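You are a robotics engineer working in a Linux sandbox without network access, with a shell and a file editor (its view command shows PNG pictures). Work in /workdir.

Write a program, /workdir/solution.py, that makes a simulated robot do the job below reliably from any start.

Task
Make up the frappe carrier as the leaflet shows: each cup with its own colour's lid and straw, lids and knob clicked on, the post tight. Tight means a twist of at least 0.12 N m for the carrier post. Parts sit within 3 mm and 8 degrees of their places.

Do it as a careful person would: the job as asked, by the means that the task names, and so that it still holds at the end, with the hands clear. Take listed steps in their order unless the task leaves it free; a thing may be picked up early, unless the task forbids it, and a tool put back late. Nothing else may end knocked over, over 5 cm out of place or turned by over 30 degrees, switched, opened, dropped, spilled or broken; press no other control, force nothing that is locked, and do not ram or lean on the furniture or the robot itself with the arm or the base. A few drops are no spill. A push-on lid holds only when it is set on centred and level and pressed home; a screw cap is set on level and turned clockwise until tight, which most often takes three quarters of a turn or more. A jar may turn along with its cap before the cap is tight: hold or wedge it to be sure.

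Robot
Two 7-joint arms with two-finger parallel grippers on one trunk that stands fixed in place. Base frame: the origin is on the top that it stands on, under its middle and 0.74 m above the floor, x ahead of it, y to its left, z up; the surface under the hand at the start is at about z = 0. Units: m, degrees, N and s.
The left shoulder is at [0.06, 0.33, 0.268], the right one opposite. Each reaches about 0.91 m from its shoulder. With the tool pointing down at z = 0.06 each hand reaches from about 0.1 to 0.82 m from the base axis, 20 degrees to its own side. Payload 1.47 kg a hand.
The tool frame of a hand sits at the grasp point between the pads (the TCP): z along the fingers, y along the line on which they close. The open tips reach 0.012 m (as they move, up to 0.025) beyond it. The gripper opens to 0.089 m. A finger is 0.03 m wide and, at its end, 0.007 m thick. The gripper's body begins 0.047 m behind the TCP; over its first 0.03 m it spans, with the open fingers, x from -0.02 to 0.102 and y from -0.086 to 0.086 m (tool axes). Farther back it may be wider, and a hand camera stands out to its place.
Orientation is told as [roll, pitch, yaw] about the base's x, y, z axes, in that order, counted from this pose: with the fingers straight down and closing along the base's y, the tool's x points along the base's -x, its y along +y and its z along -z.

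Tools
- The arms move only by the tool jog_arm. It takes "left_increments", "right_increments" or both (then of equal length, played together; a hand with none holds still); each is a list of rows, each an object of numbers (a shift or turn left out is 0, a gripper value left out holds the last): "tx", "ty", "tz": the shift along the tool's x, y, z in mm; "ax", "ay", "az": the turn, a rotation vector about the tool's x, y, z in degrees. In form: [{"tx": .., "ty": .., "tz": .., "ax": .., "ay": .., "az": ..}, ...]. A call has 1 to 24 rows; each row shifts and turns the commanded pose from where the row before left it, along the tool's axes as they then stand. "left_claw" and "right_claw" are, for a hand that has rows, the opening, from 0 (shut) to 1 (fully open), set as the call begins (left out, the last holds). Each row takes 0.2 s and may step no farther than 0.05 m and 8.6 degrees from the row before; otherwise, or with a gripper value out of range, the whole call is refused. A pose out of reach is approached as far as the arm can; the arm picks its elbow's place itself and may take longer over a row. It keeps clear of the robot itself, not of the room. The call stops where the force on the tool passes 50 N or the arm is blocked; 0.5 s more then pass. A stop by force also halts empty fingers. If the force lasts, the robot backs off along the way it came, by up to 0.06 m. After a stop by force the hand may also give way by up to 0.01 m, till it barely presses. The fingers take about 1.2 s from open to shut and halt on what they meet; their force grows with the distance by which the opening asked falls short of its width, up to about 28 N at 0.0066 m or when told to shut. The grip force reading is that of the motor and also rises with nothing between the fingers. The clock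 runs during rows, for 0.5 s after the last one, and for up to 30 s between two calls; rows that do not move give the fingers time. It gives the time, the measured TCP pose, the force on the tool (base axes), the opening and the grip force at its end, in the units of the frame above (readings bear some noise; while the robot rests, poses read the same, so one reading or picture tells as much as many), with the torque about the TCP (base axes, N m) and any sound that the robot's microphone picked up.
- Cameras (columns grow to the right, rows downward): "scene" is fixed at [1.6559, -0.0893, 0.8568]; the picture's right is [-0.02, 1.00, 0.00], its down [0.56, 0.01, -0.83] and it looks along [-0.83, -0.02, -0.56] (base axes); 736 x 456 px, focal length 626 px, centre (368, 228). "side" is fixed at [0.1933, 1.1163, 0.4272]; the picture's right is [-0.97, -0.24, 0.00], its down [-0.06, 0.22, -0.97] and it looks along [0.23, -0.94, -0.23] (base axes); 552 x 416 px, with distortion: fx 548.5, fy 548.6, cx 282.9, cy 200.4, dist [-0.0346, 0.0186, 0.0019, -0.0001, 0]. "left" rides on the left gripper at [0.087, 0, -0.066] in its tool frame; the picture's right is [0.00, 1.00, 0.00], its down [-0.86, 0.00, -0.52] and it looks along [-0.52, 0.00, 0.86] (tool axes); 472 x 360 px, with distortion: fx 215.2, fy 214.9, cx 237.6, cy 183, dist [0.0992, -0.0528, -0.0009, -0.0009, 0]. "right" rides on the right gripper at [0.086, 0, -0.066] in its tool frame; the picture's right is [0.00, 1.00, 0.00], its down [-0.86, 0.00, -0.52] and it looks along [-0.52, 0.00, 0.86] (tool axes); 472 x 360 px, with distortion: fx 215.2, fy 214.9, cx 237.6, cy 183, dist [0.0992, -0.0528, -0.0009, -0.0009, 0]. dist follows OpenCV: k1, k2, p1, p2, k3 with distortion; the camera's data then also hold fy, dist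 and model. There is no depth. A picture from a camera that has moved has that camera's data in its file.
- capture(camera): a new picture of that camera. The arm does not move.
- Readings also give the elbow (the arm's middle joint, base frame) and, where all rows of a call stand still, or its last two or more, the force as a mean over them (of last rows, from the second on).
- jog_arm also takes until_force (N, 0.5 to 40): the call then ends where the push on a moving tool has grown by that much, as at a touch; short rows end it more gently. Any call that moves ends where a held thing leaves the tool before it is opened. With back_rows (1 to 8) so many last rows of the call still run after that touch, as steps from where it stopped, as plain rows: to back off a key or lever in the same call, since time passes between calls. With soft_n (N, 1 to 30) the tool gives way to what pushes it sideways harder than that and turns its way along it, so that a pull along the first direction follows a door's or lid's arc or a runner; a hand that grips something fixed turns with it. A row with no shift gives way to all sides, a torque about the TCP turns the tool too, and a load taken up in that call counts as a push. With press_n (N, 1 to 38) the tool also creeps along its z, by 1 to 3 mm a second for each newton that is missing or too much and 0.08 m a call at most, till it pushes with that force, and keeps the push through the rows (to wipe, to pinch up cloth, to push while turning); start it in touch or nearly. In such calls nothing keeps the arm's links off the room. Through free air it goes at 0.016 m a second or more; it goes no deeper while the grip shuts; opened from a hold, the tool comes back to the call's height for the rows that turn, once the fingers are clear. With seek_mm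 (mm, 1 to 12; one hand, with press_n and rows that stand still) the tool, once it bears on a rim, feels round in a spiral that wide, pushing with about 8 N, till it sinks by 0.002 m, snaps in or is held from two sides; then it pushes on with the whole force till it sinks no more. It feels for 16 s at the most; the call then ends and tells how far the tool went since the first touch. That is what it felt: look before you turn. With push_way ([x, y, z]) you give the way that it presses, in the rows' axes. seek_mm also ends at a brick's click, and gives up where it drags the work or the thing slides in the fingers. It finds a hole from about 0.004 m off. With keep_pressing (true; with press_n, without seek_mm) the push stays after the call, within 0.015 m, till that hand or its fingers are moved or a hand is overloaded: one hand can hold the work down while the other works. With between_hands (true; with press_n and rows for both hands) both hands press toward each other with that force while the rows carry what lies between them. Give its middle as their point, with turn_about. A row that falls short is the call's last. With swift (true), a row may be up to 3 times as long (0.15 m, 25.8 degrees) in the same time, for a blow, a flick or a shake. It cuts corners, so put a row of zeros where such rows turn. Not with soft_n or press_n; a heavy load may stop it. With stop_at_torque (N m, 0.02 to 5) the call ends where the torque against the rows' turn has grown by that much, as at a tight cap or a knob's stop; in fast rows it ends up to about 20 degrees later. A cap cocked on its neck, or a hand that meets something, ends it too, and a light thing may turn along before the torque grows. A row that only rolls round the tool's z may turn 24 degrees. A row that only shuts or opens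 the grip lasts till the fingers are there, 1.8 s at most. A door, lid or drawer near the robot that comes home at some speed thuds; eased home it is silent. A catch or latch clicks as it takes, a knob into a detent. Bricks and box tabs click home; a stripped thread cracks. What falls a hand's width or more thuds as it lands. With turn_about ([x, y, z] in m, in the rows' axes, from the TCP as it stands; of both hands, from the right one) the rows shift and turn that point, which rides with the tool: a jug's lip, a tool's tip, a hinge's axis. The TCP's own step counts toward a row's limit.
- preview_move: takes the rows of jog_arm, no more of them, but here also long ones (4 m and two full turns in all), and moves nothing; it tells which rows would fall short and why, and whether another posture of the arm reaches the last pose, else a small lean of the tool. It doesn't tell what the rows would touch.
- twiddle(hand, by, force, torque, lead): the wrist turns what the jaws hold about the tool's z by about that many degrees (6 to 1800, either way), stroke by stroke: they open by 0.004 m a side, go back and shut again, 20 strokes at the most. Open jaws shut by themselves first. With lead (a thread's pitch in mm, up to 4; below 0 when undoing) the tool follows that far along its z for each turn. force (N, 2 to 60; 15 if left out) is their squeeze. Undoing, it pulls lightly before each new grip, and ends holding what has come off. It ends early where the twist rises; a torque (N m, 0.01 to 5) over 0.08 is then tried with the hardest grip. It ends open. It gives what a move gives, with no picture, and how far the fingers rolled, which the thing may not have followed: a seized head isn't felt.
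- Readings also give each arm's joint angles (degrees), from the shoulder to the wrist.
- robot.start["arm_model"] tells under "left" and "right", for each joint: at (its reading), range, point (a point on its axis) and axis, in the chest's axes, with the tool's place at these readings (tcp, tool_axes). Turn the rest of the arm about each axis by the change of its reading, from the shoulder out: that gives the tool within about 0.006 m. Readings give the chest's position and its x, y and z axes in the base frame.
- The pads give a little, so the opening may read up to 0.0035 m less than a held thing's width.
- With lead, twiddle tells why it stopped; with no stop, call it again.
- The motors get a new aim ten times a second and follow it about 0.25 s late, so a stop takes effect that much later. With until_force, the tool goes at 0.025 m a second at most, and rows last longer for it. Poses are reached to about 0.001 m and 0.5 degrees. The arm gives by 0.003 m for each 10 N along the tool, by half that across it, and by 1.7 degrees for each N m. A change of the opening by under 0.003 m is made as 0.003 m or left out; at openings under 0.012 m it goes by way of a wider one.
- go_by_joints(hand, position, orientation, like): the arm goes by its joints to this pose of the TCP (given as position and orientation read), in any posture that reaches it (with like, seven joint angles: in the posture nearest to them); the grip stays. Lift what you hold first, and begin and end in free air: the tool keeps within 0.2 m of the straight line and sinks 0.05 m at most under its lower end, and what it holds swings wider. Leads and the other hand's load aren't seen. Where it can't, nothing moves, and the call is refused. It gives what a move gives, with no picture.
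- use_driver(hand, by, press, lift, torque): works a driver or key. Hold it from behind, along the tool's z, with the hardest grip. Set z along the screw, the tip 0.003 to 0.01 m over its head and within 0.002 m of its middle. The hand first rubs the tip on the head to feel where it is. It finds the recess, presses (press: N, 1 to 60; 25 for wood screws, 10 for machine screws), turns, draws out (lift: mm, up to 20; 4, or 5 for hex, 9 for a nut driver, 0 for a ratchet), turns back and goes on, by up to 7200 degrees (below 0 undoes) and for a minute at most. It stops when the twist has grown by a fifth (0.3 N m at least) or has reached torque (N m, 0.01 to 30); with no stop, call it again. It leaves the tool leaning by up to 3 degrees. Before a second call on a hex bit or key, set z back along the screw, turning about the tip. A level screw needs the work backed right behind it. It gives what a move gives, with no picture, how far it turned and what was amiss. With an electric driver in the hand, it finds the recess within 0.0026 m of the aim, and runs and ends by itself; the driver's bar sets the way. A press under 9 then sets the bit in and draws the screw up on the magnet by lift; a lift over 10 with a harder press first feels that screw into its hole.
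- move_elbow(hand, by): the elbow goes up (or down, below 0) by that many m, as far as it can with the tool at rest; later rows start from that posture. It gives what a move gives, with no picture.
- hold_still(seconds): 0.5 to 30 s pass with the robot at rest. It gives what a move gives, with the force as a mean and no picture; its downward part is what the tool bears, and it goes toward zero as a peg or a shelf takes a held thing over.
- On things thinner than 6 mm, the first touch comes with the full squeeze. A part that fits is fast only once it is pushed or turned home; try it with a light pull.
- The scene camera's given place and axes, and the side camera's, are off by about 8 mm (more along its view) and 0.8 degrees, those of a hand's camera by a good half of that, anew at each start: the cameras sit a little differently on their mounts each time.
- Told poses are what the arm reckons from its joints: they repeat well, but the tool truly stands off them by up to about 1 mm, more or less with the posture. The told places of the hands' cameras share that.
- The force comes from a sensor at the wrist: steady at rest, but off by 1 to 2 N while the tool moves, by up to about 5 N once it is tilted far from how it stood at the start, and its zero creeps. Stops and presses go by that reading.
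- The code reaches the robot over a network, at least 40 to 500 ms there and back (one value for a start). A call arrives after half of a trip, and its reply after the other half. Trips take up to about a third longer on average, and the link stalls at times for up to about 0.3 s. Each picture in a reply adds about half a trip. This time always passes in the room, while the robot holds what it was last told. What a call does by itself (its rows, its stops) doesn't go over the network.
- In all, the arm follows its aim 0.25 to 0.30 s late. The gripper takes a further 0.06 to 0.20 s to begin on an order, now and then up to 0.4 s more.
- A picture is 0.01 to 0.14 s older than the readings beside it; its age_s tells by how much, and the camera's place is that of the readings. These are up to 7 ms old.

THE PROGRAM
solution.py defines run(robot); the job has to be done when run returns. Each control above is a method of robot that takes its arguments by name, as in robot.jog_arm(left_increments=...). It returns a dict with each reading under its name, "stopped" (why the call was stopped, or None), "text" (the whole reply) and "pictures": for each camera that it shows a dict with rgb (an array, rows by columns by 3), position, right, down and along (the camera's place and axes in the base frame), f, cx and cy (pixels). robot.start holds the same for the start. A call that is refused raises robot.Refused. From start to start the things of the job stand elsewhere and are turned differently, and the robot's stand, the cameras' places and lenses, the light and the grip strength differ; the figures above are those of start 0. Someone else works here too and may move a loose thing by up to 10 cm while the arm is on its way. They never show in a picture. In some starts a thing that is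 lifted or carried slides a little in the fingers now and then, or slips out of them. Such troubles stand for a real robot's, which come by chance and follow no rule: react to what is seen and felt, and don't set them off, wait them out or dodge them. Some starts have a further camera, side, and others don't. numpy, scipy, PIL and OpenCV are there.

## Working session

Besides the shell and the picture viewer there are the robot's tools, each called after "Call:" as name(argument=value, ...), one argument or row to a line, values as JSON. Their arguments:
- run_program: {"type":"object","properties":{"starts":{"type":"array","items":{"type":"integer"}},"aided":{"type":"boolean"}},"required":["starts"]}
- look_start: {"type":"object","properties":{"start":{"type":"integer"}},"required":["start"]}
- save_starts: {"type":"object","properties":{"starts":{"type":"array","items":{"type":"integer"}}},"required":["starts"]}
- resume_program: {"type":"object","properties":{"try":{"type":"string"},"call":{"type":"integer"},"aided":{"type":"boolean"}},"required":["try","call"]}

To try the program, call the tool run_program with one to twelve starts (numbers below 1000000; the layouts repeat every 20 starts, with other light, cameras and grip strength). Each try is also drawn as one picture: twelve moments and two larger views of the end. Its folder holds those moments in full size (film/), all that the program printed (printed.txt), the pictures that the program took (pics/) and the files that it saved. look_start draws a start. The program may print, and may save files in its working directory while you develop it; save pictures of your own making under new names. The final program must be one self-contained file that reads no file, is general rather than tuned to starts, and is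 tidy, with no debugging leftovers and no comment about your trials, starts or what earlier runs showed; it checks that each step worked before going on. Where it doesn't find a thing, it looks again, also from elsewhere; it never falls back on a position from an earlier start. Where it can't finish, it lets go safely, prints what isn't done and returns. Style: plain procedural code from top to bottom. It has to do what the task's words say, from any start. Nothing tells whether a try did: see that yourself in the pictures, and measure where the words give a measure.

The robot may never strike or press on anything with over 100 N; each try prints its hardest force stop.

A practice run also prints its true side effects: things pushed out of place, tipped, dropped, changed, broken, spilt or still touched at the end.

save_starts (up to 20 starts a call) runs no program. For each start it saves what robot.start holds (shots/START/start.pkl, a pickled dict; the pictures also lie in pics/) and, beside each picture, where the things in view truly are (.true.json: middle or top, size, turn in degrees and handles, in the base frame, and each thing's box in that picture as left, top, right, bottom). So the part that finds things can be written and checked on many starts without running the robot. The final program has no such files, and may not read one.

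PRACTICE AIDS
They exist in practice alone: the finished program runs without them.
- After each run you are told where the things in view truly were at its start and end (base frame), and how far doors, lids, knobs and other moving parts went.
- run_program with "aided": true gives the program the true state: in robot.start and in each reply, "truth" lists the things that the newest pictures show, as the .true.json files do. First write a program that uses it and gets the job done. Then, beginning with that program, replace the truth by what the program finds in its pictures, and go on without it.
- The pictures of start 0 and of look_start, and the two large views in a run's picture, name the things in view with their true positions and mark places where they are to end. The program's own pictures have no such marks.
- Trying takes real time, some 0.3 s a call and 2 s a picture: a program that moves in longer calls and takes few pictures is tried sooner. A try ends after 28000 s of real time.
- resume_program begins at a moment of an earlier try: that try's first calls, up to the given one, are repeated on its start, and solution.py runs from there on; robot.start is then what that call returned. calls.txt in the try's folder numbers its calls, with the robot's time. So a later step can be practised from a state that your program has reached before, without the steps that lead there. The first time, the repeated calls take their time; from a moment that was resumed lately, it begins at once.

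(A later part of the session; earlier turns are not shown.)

```bash
cd /workdir; grep -nE "milk pot 4|FORCE|calibrate" runs/023_start137/log.txt | cut -c1-210 | head -90
```

```text
9:   7   16.7  calibrate (v2)
22:  16   46.9  = calibrate None    
63:  31   85.0  = adopt None milk pot 4 p [0.4352 0.1686 0.0002] tilt 0.0 ERR [ 2.2  3.6 -3.8] true tilt 23  
68:  31   85.0  = find (0.7032,[0.3297, -0.4648, 0.1751],[-0.0759, -0.1018, 0.9919]) milk pot 4 p [0.4352 0.1686 0.0002] tilt 0.0 ERR [ 2.2  3.6 -3.8] true tilt 23  cpu 12.2
69:  31   85.0  = adopt None milk pot 4 p [ 0.3297 -0.4646  0.1752] tilt 8.1 ERR [ -54.4 -227.2  167. ] true tilt 0  
95:  31   85.0    milk pot 4 0.70 p [ 0.3297 -0.4646  0.1752] tilt 8.1 ERR [ -54.4 -227.2  167. ] true tilt 0
340: 157  465.9 bring milk pot 4
341: 157  465.9  take milk pot 4
342: 157  465.9   study milk pot 4
354: 165  488.7    = find (0.3718,[0.3523, -0.4604, 0.1718],[-0.7659, -0.4176, 0.4889]) milk pot 4 p [ 0.3297 -0.4646  0.1752] tilt 8.1 ERR [ -23.4 -368.2  159. ] true tilt 0  cpu 2.5
355: 165  488.7    = adopt None milk pot 4 p [ 0.3302 -0.4663  0.1749] tilt 4.8 ERR [ -22.7 -369.   158.9] true tilt 0  
356: 165  488.7    = adopt None milk pot 4 p [ 0.3523 -0.4602  0.1723] tilt 62.1 ERR [ -10.8 -367.7  148.9] true tilt 0  
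357: 165  488.7   = study False milk pot 4 p [ 0.3523 -0.4602  0.1723] tilt 62.1 ERR [ -10.8 -367.7  148.9] true tilt 0 m 0.42/1.0 v38 cpu 5.5
358: 165  488.7   seek milk pot 4
372: 173  513.2    = find (0.5015,[0.4758, -0.3047, 0.0219],[-0.7038, -0.7011, 0.1146]) milk pot 4   cpu 2.9
373: 173  513.2    = adopt None milk pot 4 p [ 0.4754 -0.3041  0.0216] tilt 84.6 ERR [-126.5 -138.    -7.1] true tilt 0  
374: 173  513.2    study milk pot 4
386: 181  543.1     = find (0.3766,[0.4408, -0.2721, 0.0239],[-0.7013, -0.7125, -0.0233]) milk pot 4 p [ 0.4754 -0.3041  0.0216] tilt 84.6 ERR [-126.5 -138.    -7.1] true tilt 0  cpu 2.6
387: 181  543.1     = adopt None milk pot 4 p [ 0.4744 -0.3061  0.023 ] tilt 91.0 ERR [-127.5 -140.    -7.3] true tilt 0  
388: 181  543.1     = adopt None milk pot 4 p [ 0.441  -0.2725  0.0236] tilt 91.1 ERR [-160.9 -106.3   -6.7] true tilt 0  
389: 181  543.1    = study False milk pot 4 p [ 0.441  -0.2725  0.0236] tilt 91.1 ERR [-160.9 -106.3   -6.7] true tilt 0 m 0.35/1.0 v44 cpu 5.7
392: 181  543.1    = find (0.4356,[0.2138, -0.4622, 0.0139],[0.5884, -0.7999, 0.1179]) milk pot 4   cpu 3.4
393: 181  543.1    = adopt None milk pot 4 p [ 0.2124 -0.4633  0.0133] tilt 84.1 ERR [-130.9 -376.2  -15.3] true tilt 0  
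394: 181  543.1    study milk pot 4
406: 189  570.1     = find (0.4985,[0.2377, -0.4967, 0.0304],[-0.6069, -0.5369, -0.586]) milk pot 4 p [ 0.2124 -0.4633  0.0133] tilt 84.1 ERR [-130.9 -376.2  -15.3] true tilt 0  cpu 2.2
407: 189  570.1     = adopt None milk pot 4 p [ 0.2085 -0.4662  0.013 ] tilt 84.1 ERR [-134.6 -378.9  -15.5] true tilt 0  
408: 189  570.1     = adopt None milk pot 4 p [ 0.2399 -0.4991  0.0305] tilt 127.6 ERR [-120.7 -408.1   -8.1] true tilt 0  
409: 189  570.1    = study True milk pot 4 p [ 0.2399 -0.4991  0.0305] tilt 127.6 ERR [-120.7 -408.1   -8.1] true tilt 0 m 0.42/1.0 v47 cpu 4.8
410: 189  570.1   = seek None milk pot 4 p [ 0.2399 -0.4991  0.0305] tilt 127.6 ERR [-120.7 -408.1   -8.1] true tilt 0  cpu 25.3
411: 189  570.1   = plan ([0.214, -0.52, 0.0265],..,0.0350,0.0490) milk pot 4 p [ 0.2399 -0.4991  0.0305] tilt 127.6 ERR [-120.7 -408.1   -8.1] true tilt 0  cpu 54.3
416: 191  603.3   = locate True milk pot 4 p [ 0.2373 -0.5014  0.0305] tilt 127.9 ERR [-123.3 -410.3   -8.1] true tilt 0 m 0.54/1.0 v48 
417: 191  603.3   grip milk pot 4 [0.2114, -0.5222, 0.0264]
422: 195  612.4   = grip the fingers did not close on the milk pot 4 milk pot 4 p [ 0.2373 -0.5014  0.0305] tilt 127.9 ERR [-123.3 -410.3   -8.1] true tilt 0  
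425: 197  616.7  PRINT milk pot 4: the fingers did not close on the milk pot 4
431: 200  622.0  take milk pot 4
432: 200  622.0   study milk pot 4
442: 206  631.7    = find (0.5273,[0.2428, -0.4945, 0.0278],[-0.7149, -0.5465, -0.4362]) milk pot 4 p [ 0.2373 -0.5014  0.0305] tilt 127.9 ERR [-123.3 -410.3   -8.1] true tilt 0  cpu 2.4
443: 206  631.7    = adopt None milk pot 4 p [ 0.242  -0.4995  0.0298] tilt 123.4 ERR [-119.1 -408.9   -7.9] true tilt 0  
444: 206  631.7    = adopt None milk pot 4 p [ 0.2437 -0.4962  0.0279] tilt 116.9 ERR [-118.1 -406.    -8.4] true tilt 0  
445: 206  631.7   = study True milk pot 4 p [ 0.2437 -0.4962  0.0279] tilt 116.9 ERR [-118.1 -406.    -8.4] true tilt 0 m 0.64/1.0 v51 cpu 5.1
446: 206  631.7   = plan ([0.2198, -0.5153, 0.0296],..,0.0350,0.0490) milk pot 4 p [ 0.2437 -0.4962  0.0279] tilt 116.9 ERR [-118.1 -406.    -8.4] true tilt 0  cpu 55.9
451: 208  664.5    study milk pot 4
461: 214  674.8     = find (0.4724,[0.254, -0.509, 0.028],[-0.7009, -0.5567, -0.4459]) milk pot 4 p [ 0.2437 -0.4962  0.0279] tilt 116.9 ERR [-118.1 -406.    -8.4] true tilt 0  cpu 2.4
462: 214  674.8     = adopt None milk pot 4 p [ 0.243  -0.4951  0.0279] tilt 116.8 ERR [-118.8 -404.9   -8.5] true tilt 0  
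463: 214  674.8     = adopt None milk pot 4 p [ 0.255  -0.51    0.0278] tilt 116.7 ERR [-106.7 -419.9   -8.5] true tilt 0  
464: 214  674.8    = study True milk pot 4 p [ 0.255  -0.51    0.0278] tilt 116.7 ERR [-106.7 -419.9   -8.5] true tilt 0 m 0.44/1.0 v55 cpu 5.0
465: 214  674.8   = locate False milk pot 4 p [ 0.255  -0.51    0.0278] tilt 116.7 ERR [-106.7 -419.9   -8.5] true tilt 0 m 0.44/1.0 v55 cpu 6.2
466: 214  674.8   = plan ([0.2313, -0.5293, 0.0295],..,0.0350,0.0490) milk pot 4 p [ 0.255  -0.51    0.0278] tilt 116.7 ERR [-106.7 -419.9   -8.5] true tilt 0  cpu 7.5
471: 216  690.1   = locate True milk pot 4 p [ 0.2561 -0.51    0.0278] tilt 116.8 ERR [-105.6 -419.9   -8.5] true tilt 0 m 0.40/1.0 v56 
472: 216  690.1   grip milk pot 4 [0.2323, -0.5293, 0.0295]
477: 220  699.0   = grip the fingers did not close on the milk pot 4 milk pot 4 p [ 0.2561 -0.51    0.0278] tilt 116.8 ERR [-105.6 -419.9   -8.5] true tilt 0  
480: 222  702.9  PRINT milk pot 4: the fingers did not close on the milk pot 4
486: 225  707.8  take milk pot 4
487: 225  707.8   study milk pot 4
497: 231  717.0    = find (0.4712,[0.2555, -0.5089, 0.028],[-0.6979, -0.5584, -0.4485]) milk pot 4 p [ 0.2561 -0.51    0.0278] tilt 116.8 ERR [-105.6 -419.9   -8.5] true tilt 0  cpu 2.5
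498: 231  717.0    = adopt None milk pot 4 p [ 0.257  -0.5102  0.0275] tilt 116.8 ERR [-104.8 -420.1   -8.8] true tilt 0  
499: 231  717.0    = adopt None milk pot 4 p [ 0.2566 -0.5101  0.0279] tilt 116.7 ERR [-105.1 -419.9   -8.4] true tilt 0  
500: 231  717.0   = study True milk pot 4 p [ 0.2566 -0.5101  0.0279] tilt 116.7 ERR [-105.1 -419.9   -8.4] true tilt 0 m 0.42/1.0 v59 cpu 5.4
501: 231  717.0   = plan ([0.2328, -0.5292, 0.0296],..,0.0350,0.0490) milk pot 4 p [ 0.2566 -0.5101  0.0279] tilt 116.7 ERR [-105.1 -419.9   -8.4] true tilt 0  cpu 7.7
506: 233  731.9   = locate True milk pot 4 p [ 0.2564 -0.5093  0.0279] tilt 116.8 ERR [-105.4 -419.1   -8.4] true tilt 0 m 0.42/1.0 v60 
507: 233  731.9   grip milk pot 4 [0.2325, -0.5284, 0.0296]
512: 237  740.7   = grip the fingers did not close on the milk pot 4 milk pot 4 p [ 0.2564 -0.5093  0.0279] tilt 116.8 ERR [-105.4 -419.1   -8.4] true tilt 0  
515: 239  744.5  PRINT milk pot 4: the fingers did not close on the milk pot 4
521: 242  749.7  take milk pot 4
522: 242  749.7   study milk pot 4
532: 248  759.0    = find (0.4807,[0.2665, -0.4966, 0.0145],[0.4723, -0.8761, 0.0971]) milk pot 4 p [ 0.2564 -0.5093  0.0279] tilt 116.8 ERR [-105.4 -419.1   -8.4] true tilt 0  cpu 2.5
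533: 248  759.0    = adopt None milk pot 4 p [ 0.257  -0.5098  0.0277] tilt 116.7 ERR [-104.9 -419.5   -8.6] true tilt 0  
534: 248  759.0    = adopt None milk pot 4 p [ 0.2654 -0.4964  0.0157] tilt 89.1 ERR [ -78.9 -410.1  -14.1] true tilt 0  
535: 248  759.0   = study True milk pot 4 p [ 0.2654 -0.4964  0.0157] tilt 89.1 ERR [ -78.9 -410.1  -14.1] true tilt 0 m 0.33/1.0 v63 cpu 5.1
536: 248  759.0   = plan None milk pot 4 p [ 0.2654 -0.4964  0.0157] tilt 89.1 ERR [ -78.9 -410.1  -14.1] true tilt 0  
537: 248  759.0   = plan None milk pot 4 p [ 0.2654 -0.4964  0.0157] tilt 89.1 ERR [ -78.9 -410.1  -14.1] true tilt 0  
538: 248  759.0   in_the_way milk pot 4
539: 248  759.0    = plan None milk pot 4 p [ 0.2654 -0.4964  0.0157] tilt 89.1 ERR [ -78.9 -410.1  -14.1] true tilt 0  cpu 2.2
540: 248  759.0    = plan None milk pot 4 p [ 0.2654 -0.4964  0.0157] tilt 89.1 ERR [ -78.9 -410.1  -14.1] true tilt 0  cpu 2.4
541: 248  759.0    = plan None milk pot 4 p [ 0.2654 -0.4964  0.0157] tilt 89.1 ERR [ -78.9 -410.1  -14.1] true tilt 0  cpu 2.3
542: 248  759.0    = plan None milk pot 4 p [ 0.2654 -0.4964  0.0157] tilt 89.1 ERR [ -78.9 -410.1  -14.1] true tilt 0  cpu 2.1
543: 248  759.0   = in_the_way None milk pot 4 p [ 0.2654 -0.4964  0.0157] tilt 89.1 ERR [ -78.9 -410.1  -14.1] true tilt 0  cpu 9.0
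544: 248  759.0   seek milk pot 4
559: 257  796.2    = find (0.4712,[0.4464, -0.5108, 0.05],[0.5286, 0.6174, 0.5826]) milk pot 4   cpu 2.6
560: 257  796.2    = adopt None milk pot 4 p [ 0.4463 -0.511   0.0511] tilt 59.5 ERR [-138.3 -325.4   28.3] true tilt 0  
561: 257  796.2    study milk pot 4
571: 263  816.9     = find (0.4835,[0.4759, -0.5418, 0.0489],[0.8191, 0.5639, -0.1055]) milk pot 4 p [ 0.4463 -0.511   0.0511] tilt 59.5 ERR [-138.3 -325.4   28.3] true tilt 0  cpu 2.4
572: 263  816.9     = adopt None milk pot 4 p [ 0.4458 -0.51    0.0508] tilt 58.0 ERR [-138.7 -324.8   28.3] true tilt 0  
573: 263  816.9     = adopt None milk pot 4 p [ 0.4765 -0.5435  0.0483] tilt 94.8 ERR [-104.5 -359.    17.2] true tilt 0  
574: 263  816.9    = study True milk pot 4 p [ 0.4765 -0.5435  0.0483] tilt 94.8 ERR [-104.5 -359.    17.2] true tilt 0 m 0.57/1.0 v69 cpu 5.2
575: 263  816.9   = seek None milk pot 4 p [ 0.4765 -0.5435  0.0483] tilt 94.8 ERR [-104.5 -359.    17.2] true tilt 0  cpu 12.9
576: 263  816.9  PRINT milk pot 4: there is no way to take the milk pot 4
582: 266  825.3  take milk pot 4
583: 266  825.3   = plan ([0.5105, -0.5215, 0.0575],..,0.0350,0.0490) milk pot 4 p [ 0.4765 -0.5435  0.0483] tilt 94.8 ERR [-104.5 -359.    17.2] true tilt 0  cpu 14.5
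587: 270  846.7   = locate True milk pot 4 p [ 0.4768 -0.5453  0.0483] tilt 94.7 ERR [-104.1 -360.8   17.2] true tilt 0 m 0.48/1.0 v70 
```

```bash
cd /workdir; awk '$1+0>=596 && $1+0<=675' runs/023_start129/log.txt | grep -v "= adopt\|= find\|look_at" | sed -e 's/jog_arm/j/; s/, /,/g; s/  */ /g; s/ F \[[^]]*\]//; s/true tilt/tt/' | cut -c1-200 | tail -92
```

```text
 626 1571.0 > j 22 {'right_claw': 1.0} [0.5977,-0.3327,0.1169] [0.2,-0.2,-167.1] gap 0.0888 q [-32,24,34,109,-17,52,-1] 
 627 1576.9 > j 22 {'right_claw': 1.0} [0.5966,-0.3182,0.1164] [-0.2,-0.1,-60.0] gap 0.0888 q [-46,31,53,109,-30,56,-98] 
 628 1582.0 > move_elbow {'by': 0.02} [0.5966,-0.318,0.1165] [-0.2,0.0,-60.1] gap 0.0888 q [-28,23,32,110,-16,51,-108] 
 629 1583.5 = study True yellow straw p [ 0.6407 -0.2675 0.0123] tilt 89.9 ERR [-0.7 0.5 0.4] tt 90 m 0.86/1.0 v136 cpu 5.1
 629 1583.5 = plan ([0.5693,-0.3919,0.0378],..,0.0080,0.0220) yellow straw p [ 0.6407 -0.2675 0.0123] tilt 89.9 ERR [-0.7 0.5 0.4] tt 90 
 630 1583.5 > j 14 {'right_claw': 0.25} [0.5693,-0.3916,0.098] [0.1,45.0,-119.7] gap 0.0216 q [-65,26,47,125,44,39,-118] 
 631 1591.9 > move_elbow {'by': 0.01} [0.5684,-0.3922,0.0977] [0.2,44.9,-119.7] gap 0.0216 q [-53,22,34,124,52,43,-123] 
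 632 1593.2 > j 2 {'right_claw': 0.25} [0.5692,-0.3921,0.0976] [0.2,44.9,-119.7] gap 0.0216 q [-53,22,34,124,52,43,-123] 
 633 1594.3 = locate True yellow straw p [ 0.6409 -0.2671 0.0122] tilt 89.9 ERR [-0.3 0.7 0.4] tt 90 m 0.87/1.0 v137 
 633 1594.3 grip yellow straw [0.5698,-0.3917,0.0378]
 634 1594.3 > j 1 [0.5696,-0.3909,0.0925] [-0.6,44.8,-120.2] gap 0.0216 q [-52,23,34,124,51,42,-123] 
 635 1596.7 > j 9 {'until_force': 5} [0.5706,-0.3917,0.0502] [0.1,44.9,-119.7] gap 0.0216 q [-52,30,33,123,52,38,-128] 
 636 1599.2 > j 5 {'until_force': 5} [0.5701,-0.3921,0.0378] [0.1,44.9,-119.7] gap 0.0216 q [-51,32,33,123,53,36,-129] 
 637 1600.9 > j 1 {'right_claw': 0.0} [0.5697,-0.3921,0.0381] [0.2,44.9,-119.7] gap 0.0076 q [-51,32,33,123,53,36,-129] 
 637 1602.4 = grip None yellow straw p [ 0.6409 -0.2671 0.0122] tilt 89.9 held [ 83.6 0. 119.9] 45.0 ERR [-0.3 0.7 0.4] tt 90 
 637 1602.4 = take None yellow straw p [ 0.6413 -0.2674 0.0122] tilt 89.9 held [ 83.6 0. 119.9] 45.0 ERR [0. 0.6 0.4] tt 90 cpu 7.5
 637 1602.4 put_in yellow straw
 637 1602.4 line_up yellow straw
 638 1602.4 > j 2 [0.5694,-0.3917,0.0742] [0.1,44.9,-119.7] gap 0.0076 q [-52,26,33,124,52,40,-125] 
 639 1605.2 > j 9 [0.5548,-0.335,0.1619] [0.3,-6.3,-123.9] gap 0.0076 q [-22,12,25,114,-12,59,-47] 
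 640 1607.9 > j 8 [0.5359,-0.2186,0.2435] [0.2,-31.0,-121.4] gap 0.0076 q [2,26,28,83,-27,101,-28] 
 641 1610.3 > j 11 [0.517,-0.128,0.3436] [0.0,-40.3,-119.8] gap 0.0076 q [32,54,17,20,-38,142,-37] 
 641 1613.1 PRINT yellow straw: the arm was stopped: it fell short
 641 1613.1 recover
 642 1613.1 > hold_still {'seconds': 1} [0.5169,-0.1281,0.3435] [-0.1,-40.3,-119.8] gap 0.0076 q [31,54,17,20,-38,142,-37] 
 643 1614.8 > j 4 [0.5169,-0.1284,0.3448] [0.0,-40.3,-119.8] gap 0.0076 q [31,53,17,21,-38,142,-37] 
 644 1615.7 > j 10 {'until_force': 5} [0.4892,-0.1394,0.3827] [-0.1,-40.4,-119.8] gap 0.0076 q [30,40,13,37,-31,139,-34] 
 644 1618.4 = recover None 
 644 1618.4 put_in yellow straw
 644 1618.4 line_up yellow straw
 645 1618.4 > j 8 [0.4785,-0.118,0.3547] [0.1,-44.4,-120.4] gap 0.0076 q [32,43,14,39,-30,140,-30] 
 646 1622.5 > j 5 [0.4819,-0.1139,0.3617] [0.5,-44.7,-120.6] gap 0.0076 q [37,53,10,20,-35,147,-37] 
 646 1623.7 PRINT yellow straw: the arm was stopped: it fell short
 646 1623.7 recover
 647 1623.7 > hold_still {'seconds': 1} [0.4818,-0.1138,0.3618] [0.5,-44.6,-120.5] gap 0.0076 q [37,53,10,20,-35,147,-37] 
 648 1625.4 > j 4 [0.4805,-0.1134,0.3627] [0.4,-44.7,-120.5] gap 0.0076 q [37,52,10,21,-34,147,-37] 
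 649 1626.3 > j 10 {'until_force': 5} [0.4548,-0.1278,0.4012] [0.4,-44.7,-120.5] gap 0.0076 q [37,39,5,37,-28,144,-35] 
 649 1629.0 = recover None 
 649 1629.0 put_in yellow straw
 649 1629.0 line_up yellow straw
 650 1629.0 > j 9 [0.4794,-0.1063,0.3615] [0.1,-44.6,-118.5] gap 0.0076 q [39,52,3,21,-30,146,-39] 
 650 1633.2 PRINT yellow straw: the arm was stopped: it fell short
 650 1633.2 recover
 651 1633.2 > hold_still {'seconds': 1} [0.4792,-0.1063,0.3619] [0.2,-44.7,-118.5] gap 0.0076 q [39,52,3,21,-30,146,-39] 
 652 1634.9 > j 4 [0.479,-0.1065,0.3629] [0.2,-44.6,-118.5] gap 0.0076 q [39,52,2,21,-30,146,-39] 
 653 1635.8 > j 10 {'until_force': 5} [0.4527,-0.1209,0.4019] [0.2,-44.7,-118.5] gap 0.0076 q [41,39,-2,37,-25,143,-38] 
 653 1638.5 = recover None 
 653 1638.5 put_in yellow straw
 653 1638.5 line_up yellow straw
 654 1638.5 > j 8 [0.4725,-0.1355,0.3526] [-0.7,-45.0,-118.3] gap 0.0076 q [37,35,-1,53,-23,132,-34] 
 655 1642.6 > j 6 [0.4862,-0.1167,0.36] [0.3,-45.3,-119.4] gap 0.0076 q [39,51,-4,25,-25,144,-41] 
 655 1643.8 PRINT yellow straw: the arm was stopped: it fell short
 655 1643.8 recover
 656 1643.8 > hold_still {'seconds': 1} [0.4863,-0.1166,0.3602] [0.3,-45.2,-119.4] gap 0.0076 q [39,51,-4,24,-25,144,-41] 
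 657 1645.5 > j 4 [0.4857,-0.1173,0.3622] [0.3,-45.1,-119.4] gap 0.0076 q [40,52,-6,23,-25,145,-42] 
 658 1646.6 > j 10 {'until_force': 5} [0.4593,-0.1294,0.4005] [0.3,-45.2,-119.4] gap 0.0076 q [43,40,-12,37,-21,142,-42] 
 658 1649.3 = recover None 
 658 1649.3 put_in yellow straw
 658 1649.3 line_up yellow straw
 659 1649.3 > j 8 [0.4775,-0.1137,0.3534] [0.1,-44.6,-117.5] gap 0.0076 q [43,40,-10,44,-20,135,-38] 
 660 1653.6 > j 5 [0.4818,-0.109,0.3615] [-0.2,-45.0,-117.9] gap 0.0076 q [42,52,-12,22,-20,145,-44] 
 660 1654.7 PRINT yellow straw: the arm was stopped: it fell short
 660 1654.7 recover
 661 1654.7 > hold_still {'seconds': 1} [0.4819,-0.1089,0.3615] [-0.2,-45.0,-117.9] gap 0.0076 q [42,52,-12,22,-20,144,-44] 
 662 1656.4 > j 4 [0.4815,-0.1093,0.3634] [0.0,-44.9,-117.9] gap 0.0076 q [42,52,-14,22,-20,144,-44] 
 663 1657.3 > j 10 {'until_force': 5} [0.4547,-0.1224,0.4014] [-0.2,-45.0,-117.8] gap 0.0076 q [47,40,-18,38,-18,142,-44] 
 663 1660.0 = recover None 
 663 1660.0 put_in yellow straw
 663 1660.0 line_up yellow straw
 664 1660.0 > j 8 [0.4875,-0.1151,0.3594] [-0.4,-44.9,-117.2] gap 0.0076 q [44,48,-17,31,-17,140,-44] 
 665 1664.3 > j 5 [0.4881,-0.1142,0.3609] [-0.4,-44.9,-117.2] gap 0.0076 q [43,53,-20,22,-16,144,-47] 
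 665 1665.3 PRINT yellow straw: the arm was stopped: it fell short
 665 1665.3 give_up
 665 1665.3 set_down yellow straw
 666 1665.3 > j 11 [0.5669,-0.2235,0.2404] [-2.8,-31.5,-114.2] gap 0.0076 q [35,31,-19,76,-12,98,-48] 
 667 1670.4 > j 8 [0.5915,-0.3079,0.1795] [-8.4,-1.2,-123.2] gap 0.0076 q [16,21,-18,98,10,70,-62] 
 668 1672.7 > j 7 [0.6154,-0.3684,0.0956] [-18.1,37.3,-128.3] gap 0.0076 q [-7,32,-13,102,53,67,-107] 
 669 1675.0 > j 3 [0.6191,-0.3575,0.0864] [-21.2,43.1,-131.0] gap 0.0076 q [-10,34,-11,102,58,69,-112] 
 670 1676.3 > j 6 {'until_force': 5} [0.6195,-0.3571,0.0609] [-20.6,43.4,-131.0] gap 0.0076 q [-10,37,-10,102,60,66,-114] 
 671 1678.3 = measure_grip 0.8220 yellow straw p [ 0.6774 -0.2258 0.0367] tilt 90.2 held [ 83. -0.4 119.6] 44.9 ERR [-0. 0.1 0.4] tt 90 m 0.82/1.0 v138 
 672 1678.3 > j 3 {'until_force': 4} [0.6199,-0.356,0.0484] [-20.4,42.9,-130.4] gap 0.0076 q [-10,38,-9,102,60,66,-115] 
 673 1681.3 > j 12 {'until_force': 2.5} [0.6199,-0.3575,0.0376] [-20.6,43.4,-131.1] gap 0.0076 q [-11,40,-9,101,61,65,-116] STOP stopped in row 11 (right hand): the force on the tool changed by as muc
 674 1684.2 > j 1 {'right_claw': 0.25} [0.6199,-0.357,0.0385] [-20.6,43.4,-131.1] gap 0.0216 q [-11,40,-9,102,61,65,-116] 
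 675 1685.5 > j 6 [0.6251,-0.3603,0.0974] [-20.5,43.3,-131.0] gap 0.0216 q [-11,34,-10,101,58,69,-110] 
 675 1687.4 = set_down None yellow straw p [ 0.6777 -0.2261 0.0116] tilt 90.0 ERR [ 0.5 -0.3 -24.4] tt 90 cpu 3.7
 675 1687.4 = give_up None cpu 3.7
 675 1687.4 = bring None yellow straw p [ 0.6777 -0.2261 0.0116] tilt 90.0 ERR [ 0.5 -0.3 -24.4] tt 90 cpu 49.0
 675 1687.4 CHECKPOINT 675 yellow straw
 675 1687.4 FAILED yellow straw
 675 1687.4 bring green straw
 675 1687.4 take green straw
 675 1687.4 = plan ([0.1734,0.1145,0.1648],..,0.0080,0.0220) green straw p [0.1734 0.1145 0.01 ] tilt 0.0 ERR [-1.6 -0.5 0. ] tt 0 
```

```bash
cd /workdir; f(){ awk -v a=$2 -v b=$3 '$1+0>=a && $1+0<=b' runs/023_start$1/log.txt | grep -v "= adopt\|= find\|look_at" | sed -e 's/jog_arm/j/; s/, /,/g; s/  */ /g; s/ F \[[^]]*\]//; s/true tilt/tt/; s/^ *\([0-9]*\) [0-9.]* /\1 /' | cut -c1-170; }; for s in 130 132 133 134 136 139; do echo == $s; f $s 0 9999 | grep -B1 "PRINT.*fell short" | grep "> " | awk '{k=$1; if (k-last>12) print; last=k}'; done; echo; W=150 ./K 023_start134 498 640 | head -70
```

```text
== 130
430 > j 9 [0.5239,-0.1362,0.2748] [0.2,-39.5,-152.0] gap 0.0545 q [23,58,5,22,-7,140,-4] 
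== 132
469 > j 10 [0.4963,-0.0566,0.3285] [-0.3,-43.1,-103.8] gap 0.0544 q [39,54,25,25,-49,140,-42] 
917 > j 3 [0.5618,-0.1218,0.3884] [0.2,-58.7,135.2] gap 0.0076 q [-5,59,39,21,27,129,82] 
931 > j 16 [0.5785,-0.1098,0.3733] [-0.6,-60.3,133.1] gap 0.0076 q [-8,63,56,24,14,123,86] 
== 133
276 > j 19 [0.2501,-0.2279,0.227] [0.1,-0.1,-12.6] gap 0.0888 q [49,26,29,86,-13,72,-113] 
451 > j 8 [0.575,-0.1055,0.3226] [0.5,-20.1,179.8] gap 0.0529 q [24,52,-20,23,22,126,20] 
519 > j 14 [0.5297,-0.0388,0.3266] [0.6,-45.0,-90.2] gap 0.0537 q [49,58,-8,20,-33,130,-62] 
== 134
788 > j 11 [0.4883,-0.0109,0.3743] [0.2,-42.7,-83.7] gap 0.0077 q [50,52,13,21,-50,134,-62] 
964 > j 12 [0.5164,-0.1836,0.3795] [4.0,-57.9,145.0] gap 0.0077 q [5,54,-25,25,66,150,58] 
== 136
322 > j 9 {'right_claw': 0.6} [0.2504,0.2234,0.1465] [14.8,14.1,150.5] gap 0.0528 q [73,43,3,67,-11,88,109] 
== 139
638 > j 12 [0.5169,-0.1069,0.3699] [0.3,-43.4,-104.8] gap 0.0076 q [40,53,5,20,-40,140,-55] 

498 = m_seat 0.665 blue lid p [0.445 -0.099 0.11] tilt 0.0 m 0.67/1.0 v114 
498 = bring None blue lid p [0.445 -0.099 0.11] tilt 0.0
498 CHECKPOINT 498 blue lid
498 bring red straw
498 = plan ([0.271,0.090,0.165],..,0.008,0.022) red straw p [0.271 0.090 0.010] tilt 0.0 ERR [0.2 0.1 0.4] tt 0 
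500 = locate True red straw p [0.272 0.089 0.010] tilt 0.0 ERR [1. -0.2 0.4] tt 0 m 0.81/0.8 v115 
500 grip red straw [0.272,0.089,0.165]
504 = grip None red straw p [0.272 0.089 0.010] tilt 0.0 held [-0.2 0. 155.] -0.0 ERR [1. -0.2 0.4] tt 0 
509 INJECT red straw
510 PRINT red straw: the red straw slipped out of the fingers
511 > hold_still {'seconds': 1} [0.509,-0.161,0.397] [-0.2,-0.1,-104.9] gap 0.0 F [1.0,-0.1,-0.2] 
513 = m_seat 0.274 red straw p [0.507 -0.163 0.018] tilt 0.0 ERR [40.7 9.8 -10.] tt 0 m 0.27/0.4 v116 
515 = m_seat 0.273 red straw p [0.508 -0.163 0.018] tilt 0.0 ERR [41.1 9.8 -10.] tt 0 m 0.26/0.4 v117
518 = m_seat 0.255 red straw p [0.508 -0.163 0.018] tilt 0.0 ERR [41. 10. -9.8] tt 0 m 0.21/0.4 v118 
518 has_moved red straw (v116,v117,v118)
518 = has_moved True red straw p [0.467 -0.172 0.01] tilt 0.0 ERR [0.3 0.8 -18.] tt 0
518 = sits False red straw p [0.467 -0.172 0.01] tilt 0.0 ERR [0.3 0.8 -18.] tt 0
528 REVIEW red cup 0.45/1.8 yellow cup 0.57/1.3 green cup 0.54/0.8 blue cup 0.56/1.8 red lid 0.59/3.0 yellow lid 0.63/2.1 green lid 0.58/1.8 blue lid 
538 = study True red straw p [0.467 -0.173 0.010] tilt 0.0 ERR [0.8 -0.3 -17.6] tt 0 m 0.45/0.9 v124
538 = plan ([0.467,-0.173,0.165],..,0.008,0.022) red straw p [0.467 -0.173 0.010] tilt 0.0 ERR [0.8 -0.3 -17.6] tt 0 
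540 = locate True red straw p [0.463 -0.175 0.010] tilt 0.0 ERR [-3.3 -2.2 -17.6] tt 0 m 0.72/0.6 v125 
540 grip red straw [0.463,-0.175,0.165]
544 = grip None red straw p [0.463 -0.175 0.010] tilt 0.0 held [0. -0. 155.2] 0.0 ERR [-3.3 -2.2 -17.6] tt 0 
550 = m_grip 0.711 red straw p [0.504 -0.183 0.222] tilt 0.6 held [-1.1 1.8 150.6] -0.1 ERR [-0.1 -5.7 -12.5] tt 0 m 0.71/0.8 v126 
555 = m_grip 0.717 red straw p [0.503 -0.181 0.217] tilt 0.1 held [-1.4 1.2 150.6] -0.2 ERR [-0.1 -5.7 -12.9] tt 0 m 0.72/0.9 v127 
558 = feel_for_seat [0.509,-0.163,0.018] red straw p [0.509 -0.162 0.124] tilt 0.3 held [-1.4 1.2 150.6] -0.2 ERR [5. 13.4 -105.3] tt 0 
559 PRINT The red straw did not go in; trying again.
564 = m_grip 0.710 red straw p [0.504 -0.180 0.216] tilt 0.3 held [-1.5 1.3 150.5] -0.2 ERR [0.6 -4.8 -13.2] tt 0 m 0.71/0.9 v128 
567 = feel_for_seat [0.509,-0.163,0.018] red straw p [0.509 -0.163 0.124] tilt 0.3 held [-1.5 1.3 150.5] -0.2 ERR [5.2 12.4 -106.] tt 0 
568 PRINT The red straw did not go in; trying again.
573 = m_grip 0.700 red straw p [0.503 -0.181 0.217] tilt 0.2 held [-1.5 1. 150.4] -0.2 ERR [-0.2 -5.4 -12.9] tt 0 m 0.70/0.9 v129 
576 = feel_for_seat [0.509,-0.163,0.018] red straw p [0.508 -0.164 0.124] tilt 0.5 held [-1.5 1. 150.4] -0.2 ERR [4.6 12.2 -105.5] tt 0 
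577 PRINT The red straw did not go in; trying again.
578 set_down red straw
578 PRINT red straw: there is no free spot for the red straw
579 > hold_still {'seconds': 1} [0.507,-0.161,0.394] [-0.1,-0.2,-105.0] gap 0.007 F [0.7,0.6,-0.4] 
584 = m_grip 0.705 red straw p [0.505 -0.182 0.217] tilt 0.2 held [-1.3 1.3 150.5] -0.2 ERR [0. -5.8 -13.] tt 0 m 0.71/0.8 v130 
587 = feel_for_seat [0.509,-0.163,0.018] red straw p [0.509 -0.163 0.123] tilt 0.2 held [-1.3 1.3 150.5] -0.2 ERR [4. 12.9 -106.4] tt 0 
588 PRINT The red straw did not go in; trying again.
593 = m_grip 0.703 red straw p [0.505 -0.180 0.217] tilt 0.2 held [-1.5 1.3 150.4] -0.2 ERR [-0.4 -5.5 -12.6] tt 0 m 0.70/0.9 v131 
596 = feel_for_seat [0.509,-0.163,0.018] red straw p [0.509 -0.163 0.125] tilt 0.2 held [-1.5 1.3 150.4] -0.2 ERR [3.5 11.3 -104.9] tt 0 
597 PRINT The red straw did not go in; trying again.
602 = m_grip 0.710 red straw p [0.504 -0.182 0.218] tilt 0.3 held [-1.4 1.4 150.4] -0.2 ERR [-0.3 -5.2 -12.5] tt 0 m 0.71/0.8 v132 
605 = feel_for_seat [0.509,-0.163,0.018] red straw p [0.508 -0.163 0.124] tilt 0.2 held [-1.4 1.4 150.4] -0.2 ERR [3.6 12.8 -106.5] tt 0 
606 PRINT The red straw did not go in; trying again.
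607 set_down red straw
607 PRINT red straw: there is no free spot for the red straw
608 > hold_still {'seconds': 1} [0.507,-0.163,0.394] [0.2,0.4,-104.7] gap 0.007 F [0.5,0.7,-0.1] 
613 = m_grip 0.717 red straw p [0.504 -0.179 0.217] tilt 0.2 held [-1.5 1.3 150.3] -0.2 ERR [0.5 -5.4 -12.7] tt 0 m 0.72/0.9 v133 
616 = feel_for_seat [0.509,-0.163,0.018] red straw p [0.509 -0.162 0.124] tilt 0.2 held [-1.5 1.3 150.3] -0.2 ERR [5.7 11.4 -105.1] tt 0 
617 PRINT The red straw did not go in; trying again.
622 = m_grip 0.707 red straw p [0.506 -0.180 0.218] tilt 0.2 held [-1.4 1. 150.3] -0.1 ERR [-0.2 -5.1 -12.8] tt 0 m 0.71/0.9 v134 
625 = feel_for_seat [0.509,-0.163,0.018] red straw p [0.509 -0.165 0.125] tilt 0.1 held [-1.4 1. 150.3] -0.1 ERR [2. 11.2 -105.9] tt 0 
626 PRINT The red straw did not go in; trying again.
631 = m_grip 0.710 red straw p [0.505 -0.181 0.217] tilt 0.3 held [-1.6 1. 150.] -0.1 ERR [0.1 -5.7 -12.3] tt 0 m 0.71/0.9 v135 
634 = feel_for_seat [0.509,-0.163,0.018] red straw p [0.509 -0.163 0.124] tilt 0.2 held [-1.6 1. 150.] -0.1 ERR [3.2 12.4 -105.5] tt 0 
635 PRINT The red straw did not go in; trying again.
636 set_down red straw
636 PRINT red straw: there is no free spot for the red straw
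637 > hold_still {'seconds': 1} [0.507,-0.162,0.394] [0.4,0.1,-105.1] gap 0.007 F [0.8,0.5,-0.3] 
```

```bash
cd /workdir; W=165 ./K 023_start139 526 640 | grep -v REVIEW | head -44; echo; W=165 ./K 023_start137 814 850 | head -24
```

```text
526 = m_seat 0.599 red straw p [0.434 -0.165 0.018] tilt 0.1 ERR [-1.3 -0.4 -2.] tt 0 m 0.60/0.4 v116 
526 = sits True red straw p [0.434 -0.165 0.018] tilt 0.1 ERR [-1.3 -0.4 -2.] tt 0 
526 = bring None red straw p [0.434 -0.165 0.018] tilt 0.1 ERR [-1.3 -0.4 -2.] tt 0
526 CHECKPOINT 526 red straw
526 bring yellow straw
526 = plan ([0.225,0.064,0.164],..,0.008,0.022) yellow straw p [0.225 0.064 0.009] tilt 0.0 ERR [-0.8 0.6 -0.4] tt 0 
528 = locate True yellow straw p [0.225 0.065 0.009] tilt 0.0 ERR [-0.9 1.8 -0.4] tt 0 m 0.72/0.8 v117 
528 grip yellow straw [0.225,0.065,0.164]
532 = grip None yellow straw p [0.225 0.065 0.009] tilt 0.0 held [0.5 -0. 154.8] 0.1 ERR [-0.9 1.8 -0.4] tt 0 
536 INJECT yellow straw
537 PRINT yellow straw: the yellow straw slipped out of the fingers
538 > hold_still {'seconds': 1} [0.366,-0.003,0.289] [0.2,0.0,-145.0] gap 0.0 F [0.6,-0.8,0.1] 
556 = study True yellow straw p [0.409 -0.023 0.050] tilt 104.6 ERR [-0.3 0.5 0.5] tt 75 m 0.73/0.6 v123
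556 = plan ([0.296,0.054,0.038],..,0.008,0.022) yellow straw p [0.409 -0.023 0.050] tilt 104.6 ERR [-0.3 0.5 0.5] tt 75 
560 = locate True yellow straw p [0.408 -0.022 0.050] tilt 104.7 ERR [-0.9 1.5 0.4] tt 75 m 0.87/1.0 v124 
560 grip yellow straw [0.295,0.055,0.038]
564 = grip None yellow straw p [0.408 -0.022 0.050] tilt 104.7 held [125.1 0. 58.9] 74.7 ERR [-0.9 1.5 0.4] tt 75 
574 = m_grip 0.733 yellow straw p [0.484 -0.092 0.206] tilt 0.3 held [135.6 -0.6 61.8] 74.7 ERR [1.8 -1.1 -9.6] tt 180 m 0.73/0.7 v125 
578 = m_grip 0.750 yellow straw p [0.485 -0.088 0.217] tilt 0.1 held [135.7 -0.5 61.8] 74.8 ERR [1.2 -1. -9.6] tt 179 m 0.75/0.7 v126 
581 = feel_for_seat [0.498,-0.101,0.018] yellow straw p [0.498 -0.101 0.123] tilt 0.1 held [135.7 -0.5 61.8] 74.8 ERR [14.7 -13.7 -103.3] tt 179 
582 PRINT The yellow straw did not go in; trying again.
587 = m_grip 0.731 yellow straw p [0.487 -0.087 0.217] tilt 0.1 held [135.1 -0.7 61.6] 74.8 ERR [1. -0.7 -9.4] tt 179 m 0.73/0.7 v127 
590 = feel_for_seat [0.498,-0.101,0.018] yellow straw p [0.498 -0.101 0.123] tilt 0.4 held [135.1 -0.7 61.6] 74.8 ERR [12.5 -14.1 -103.3] tt 179 
591 PRINT The yellow straw did not go in; trying again.
596 = m_grip 0.734 yellow straw p [0.487 -0.086 0.217] tilt 0.4 held [135.1 -1.1 61.6] 74.8 ERR [0.8 -1.4 -9.9] tt 179 m 0.73/0.7 v128 
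599 = feel_for_seat [0.498,-0.101,0.018] yellow straw p [0.498 -0.101 0.125] tilt 0.2 held [135.1 -1.1 61.6] 74.8 ERR [12.9 -15.1 -101.8] tt 179 
600 PRINT The yellow straw did not go in; trying again.
601 set_down yellow straw
608 = m_grip 0.730 yellow straw p [0.676 -0.223 0.036] tilt 90.1 held [135.2 -1.9 61.5] 74.8 ERR [2.6 8.7 1.5] tt 91 m 0.73/0.7 v129 
612 look_over
618 has_moved yellow straw (v130,v131,v132)
618 = has_moved False yellow straw p [0.678 -0.225 0.011] tilt 90.0 ERR [8.2 5.7 -0.4] tt 90
618 = look_over None
625 = study True yellow straw p [0.670 -0.231 0.012] tilt 90.2 ERR [-0.2 -0.2 0.5] tt 90 m 0.85/1.0 v135
625 = plan ([0.606,-0.359,0.037],..,0.008,0.022) yellow straw p [0.670 -0.231 0.012] tilt 90.2 ERR [-0.2 -0.2 0.5] tt 90 
629 = locate True yellow straw p [0.670 -0.231 0.012] tilt 89.9 ERR [-0.2 -0.3 0.4] tt 90 m 0.85/1.0 v136 
629 grip yellow straw [0.606,-0.359,0.037]
633 = grip None yellow straw p [0.670 -0.231 0.012] tilt 89.9 held [84.5 0. 119.8] 45.3 ERR [-0.2 -0.3 0.4] tt 90 
638 PRINT yellow straw: the arm was stopped: it fell short
639 > hold_still {'seconds': 1} [0.517,-0.106,0.369] [0.3,-43.4,-104.8] gap 0.007 F [1.1,1.0,-0.7] 

814 = m_seat 0.560 green straw p [0.47 -0.074 0.018] tilt 0.2 ERR [0.7 -0.6 -2.] tt 0 m 0.56/0.4 v194 
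814 = sits True green straw p [0.47 -0.074 0.018] tilt 0.2 ERR [0.7 -0.6 -2.] tt 0 
814 = bring None green straw p [0.47 -0.074 0.018] tilt 0.2 ERR [0.7 -0.6 -2.] tt 0
814 CHECKPOINT 814 green straw
814 bring blue straw
814 = plan ([0.185,0.106,0.164],..,0.008,0.022) blue straw p [0.185 0.106 0.01] tilt 0.0 ERR [0.8 1.4 -0.] tt 0 
816 = locate True blue straw p [0.186 0.105 0.01] tilt 0.0 ERR [1. 0.9 -0.] tt 0 m 0.83/0.8 v195 
816 grip blue straw [0.186,0.105,0.164]
820 = grip None blue straw p [0.186 0.105 0.01] tilt 0.0 held [0.3 -0. 154.8] 0.1 ERR [1. 0.9 -0.] tt 0 
825 INJECT blue straw
826 PRINT blue straw: the blue straw slipped out of the fingers
827 > hold_still {'seconds': 1} [0.410,-0.135,0.396] [-0.1,0.0,-150.1] gap 0.0 F [-1.3,0.1,1.8] 
829 = m_seat 0.249 blue straw p [0.409 -0.137 0.018] tilt 0.0 ERR [10.5 -33.5 -10.] tt 5 m 0.25/0.4 v196 
831 = m_seat 0.298 blue straw p [0.412 -0.135 0.017] tilt 0.3 ERR [13.4 -31.7 -10.3] tt 5 m 0.23/0.4 v197 
834 = m_seat 0.254 blue straw p [0.408 -0.136 0.018] tilt 0.1 ERR [9.8 -32.6 -9.6] tt 5 m 0.26/0.4 v198 
834 has_moved blue straw (v196,v197,v198)
834 = has_moved False blue straw p [0.408 -0.136 0.018] tilt 0.1 ERR [9.8 -32.6 -9.6] tt 5 
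834 = sits True blue straw p [0.408 -0.136 0.018] tilt 0.1 ERR [9.8 -32.6 -9.6] tt 5
834 = bring None blue straw p [0.408 -0.136 0.018] tilt 0.1 ERR [9.8 -32.6 -9.6] tt 5
834 CHECKPOINT 834 blue straw
834 look_over
841 has_moved blue straw (v199,v200,v201)
841 = has_moved False blue straw p [0.408 -0.135 0.018] tilt 0.1 ERR [9.7 -31.5 -9.6] tt 5
841 REVIEW red cup 0.68/1.8 yellow cup 0.55/1.9 green cup 0.50/1.6 blue cup 0.56/1.6 yellow lid 0.61/2.5 green lid 0.55/2.3 blue lid 0.54/2.3 yellow straw 0.52/1.2 g
```

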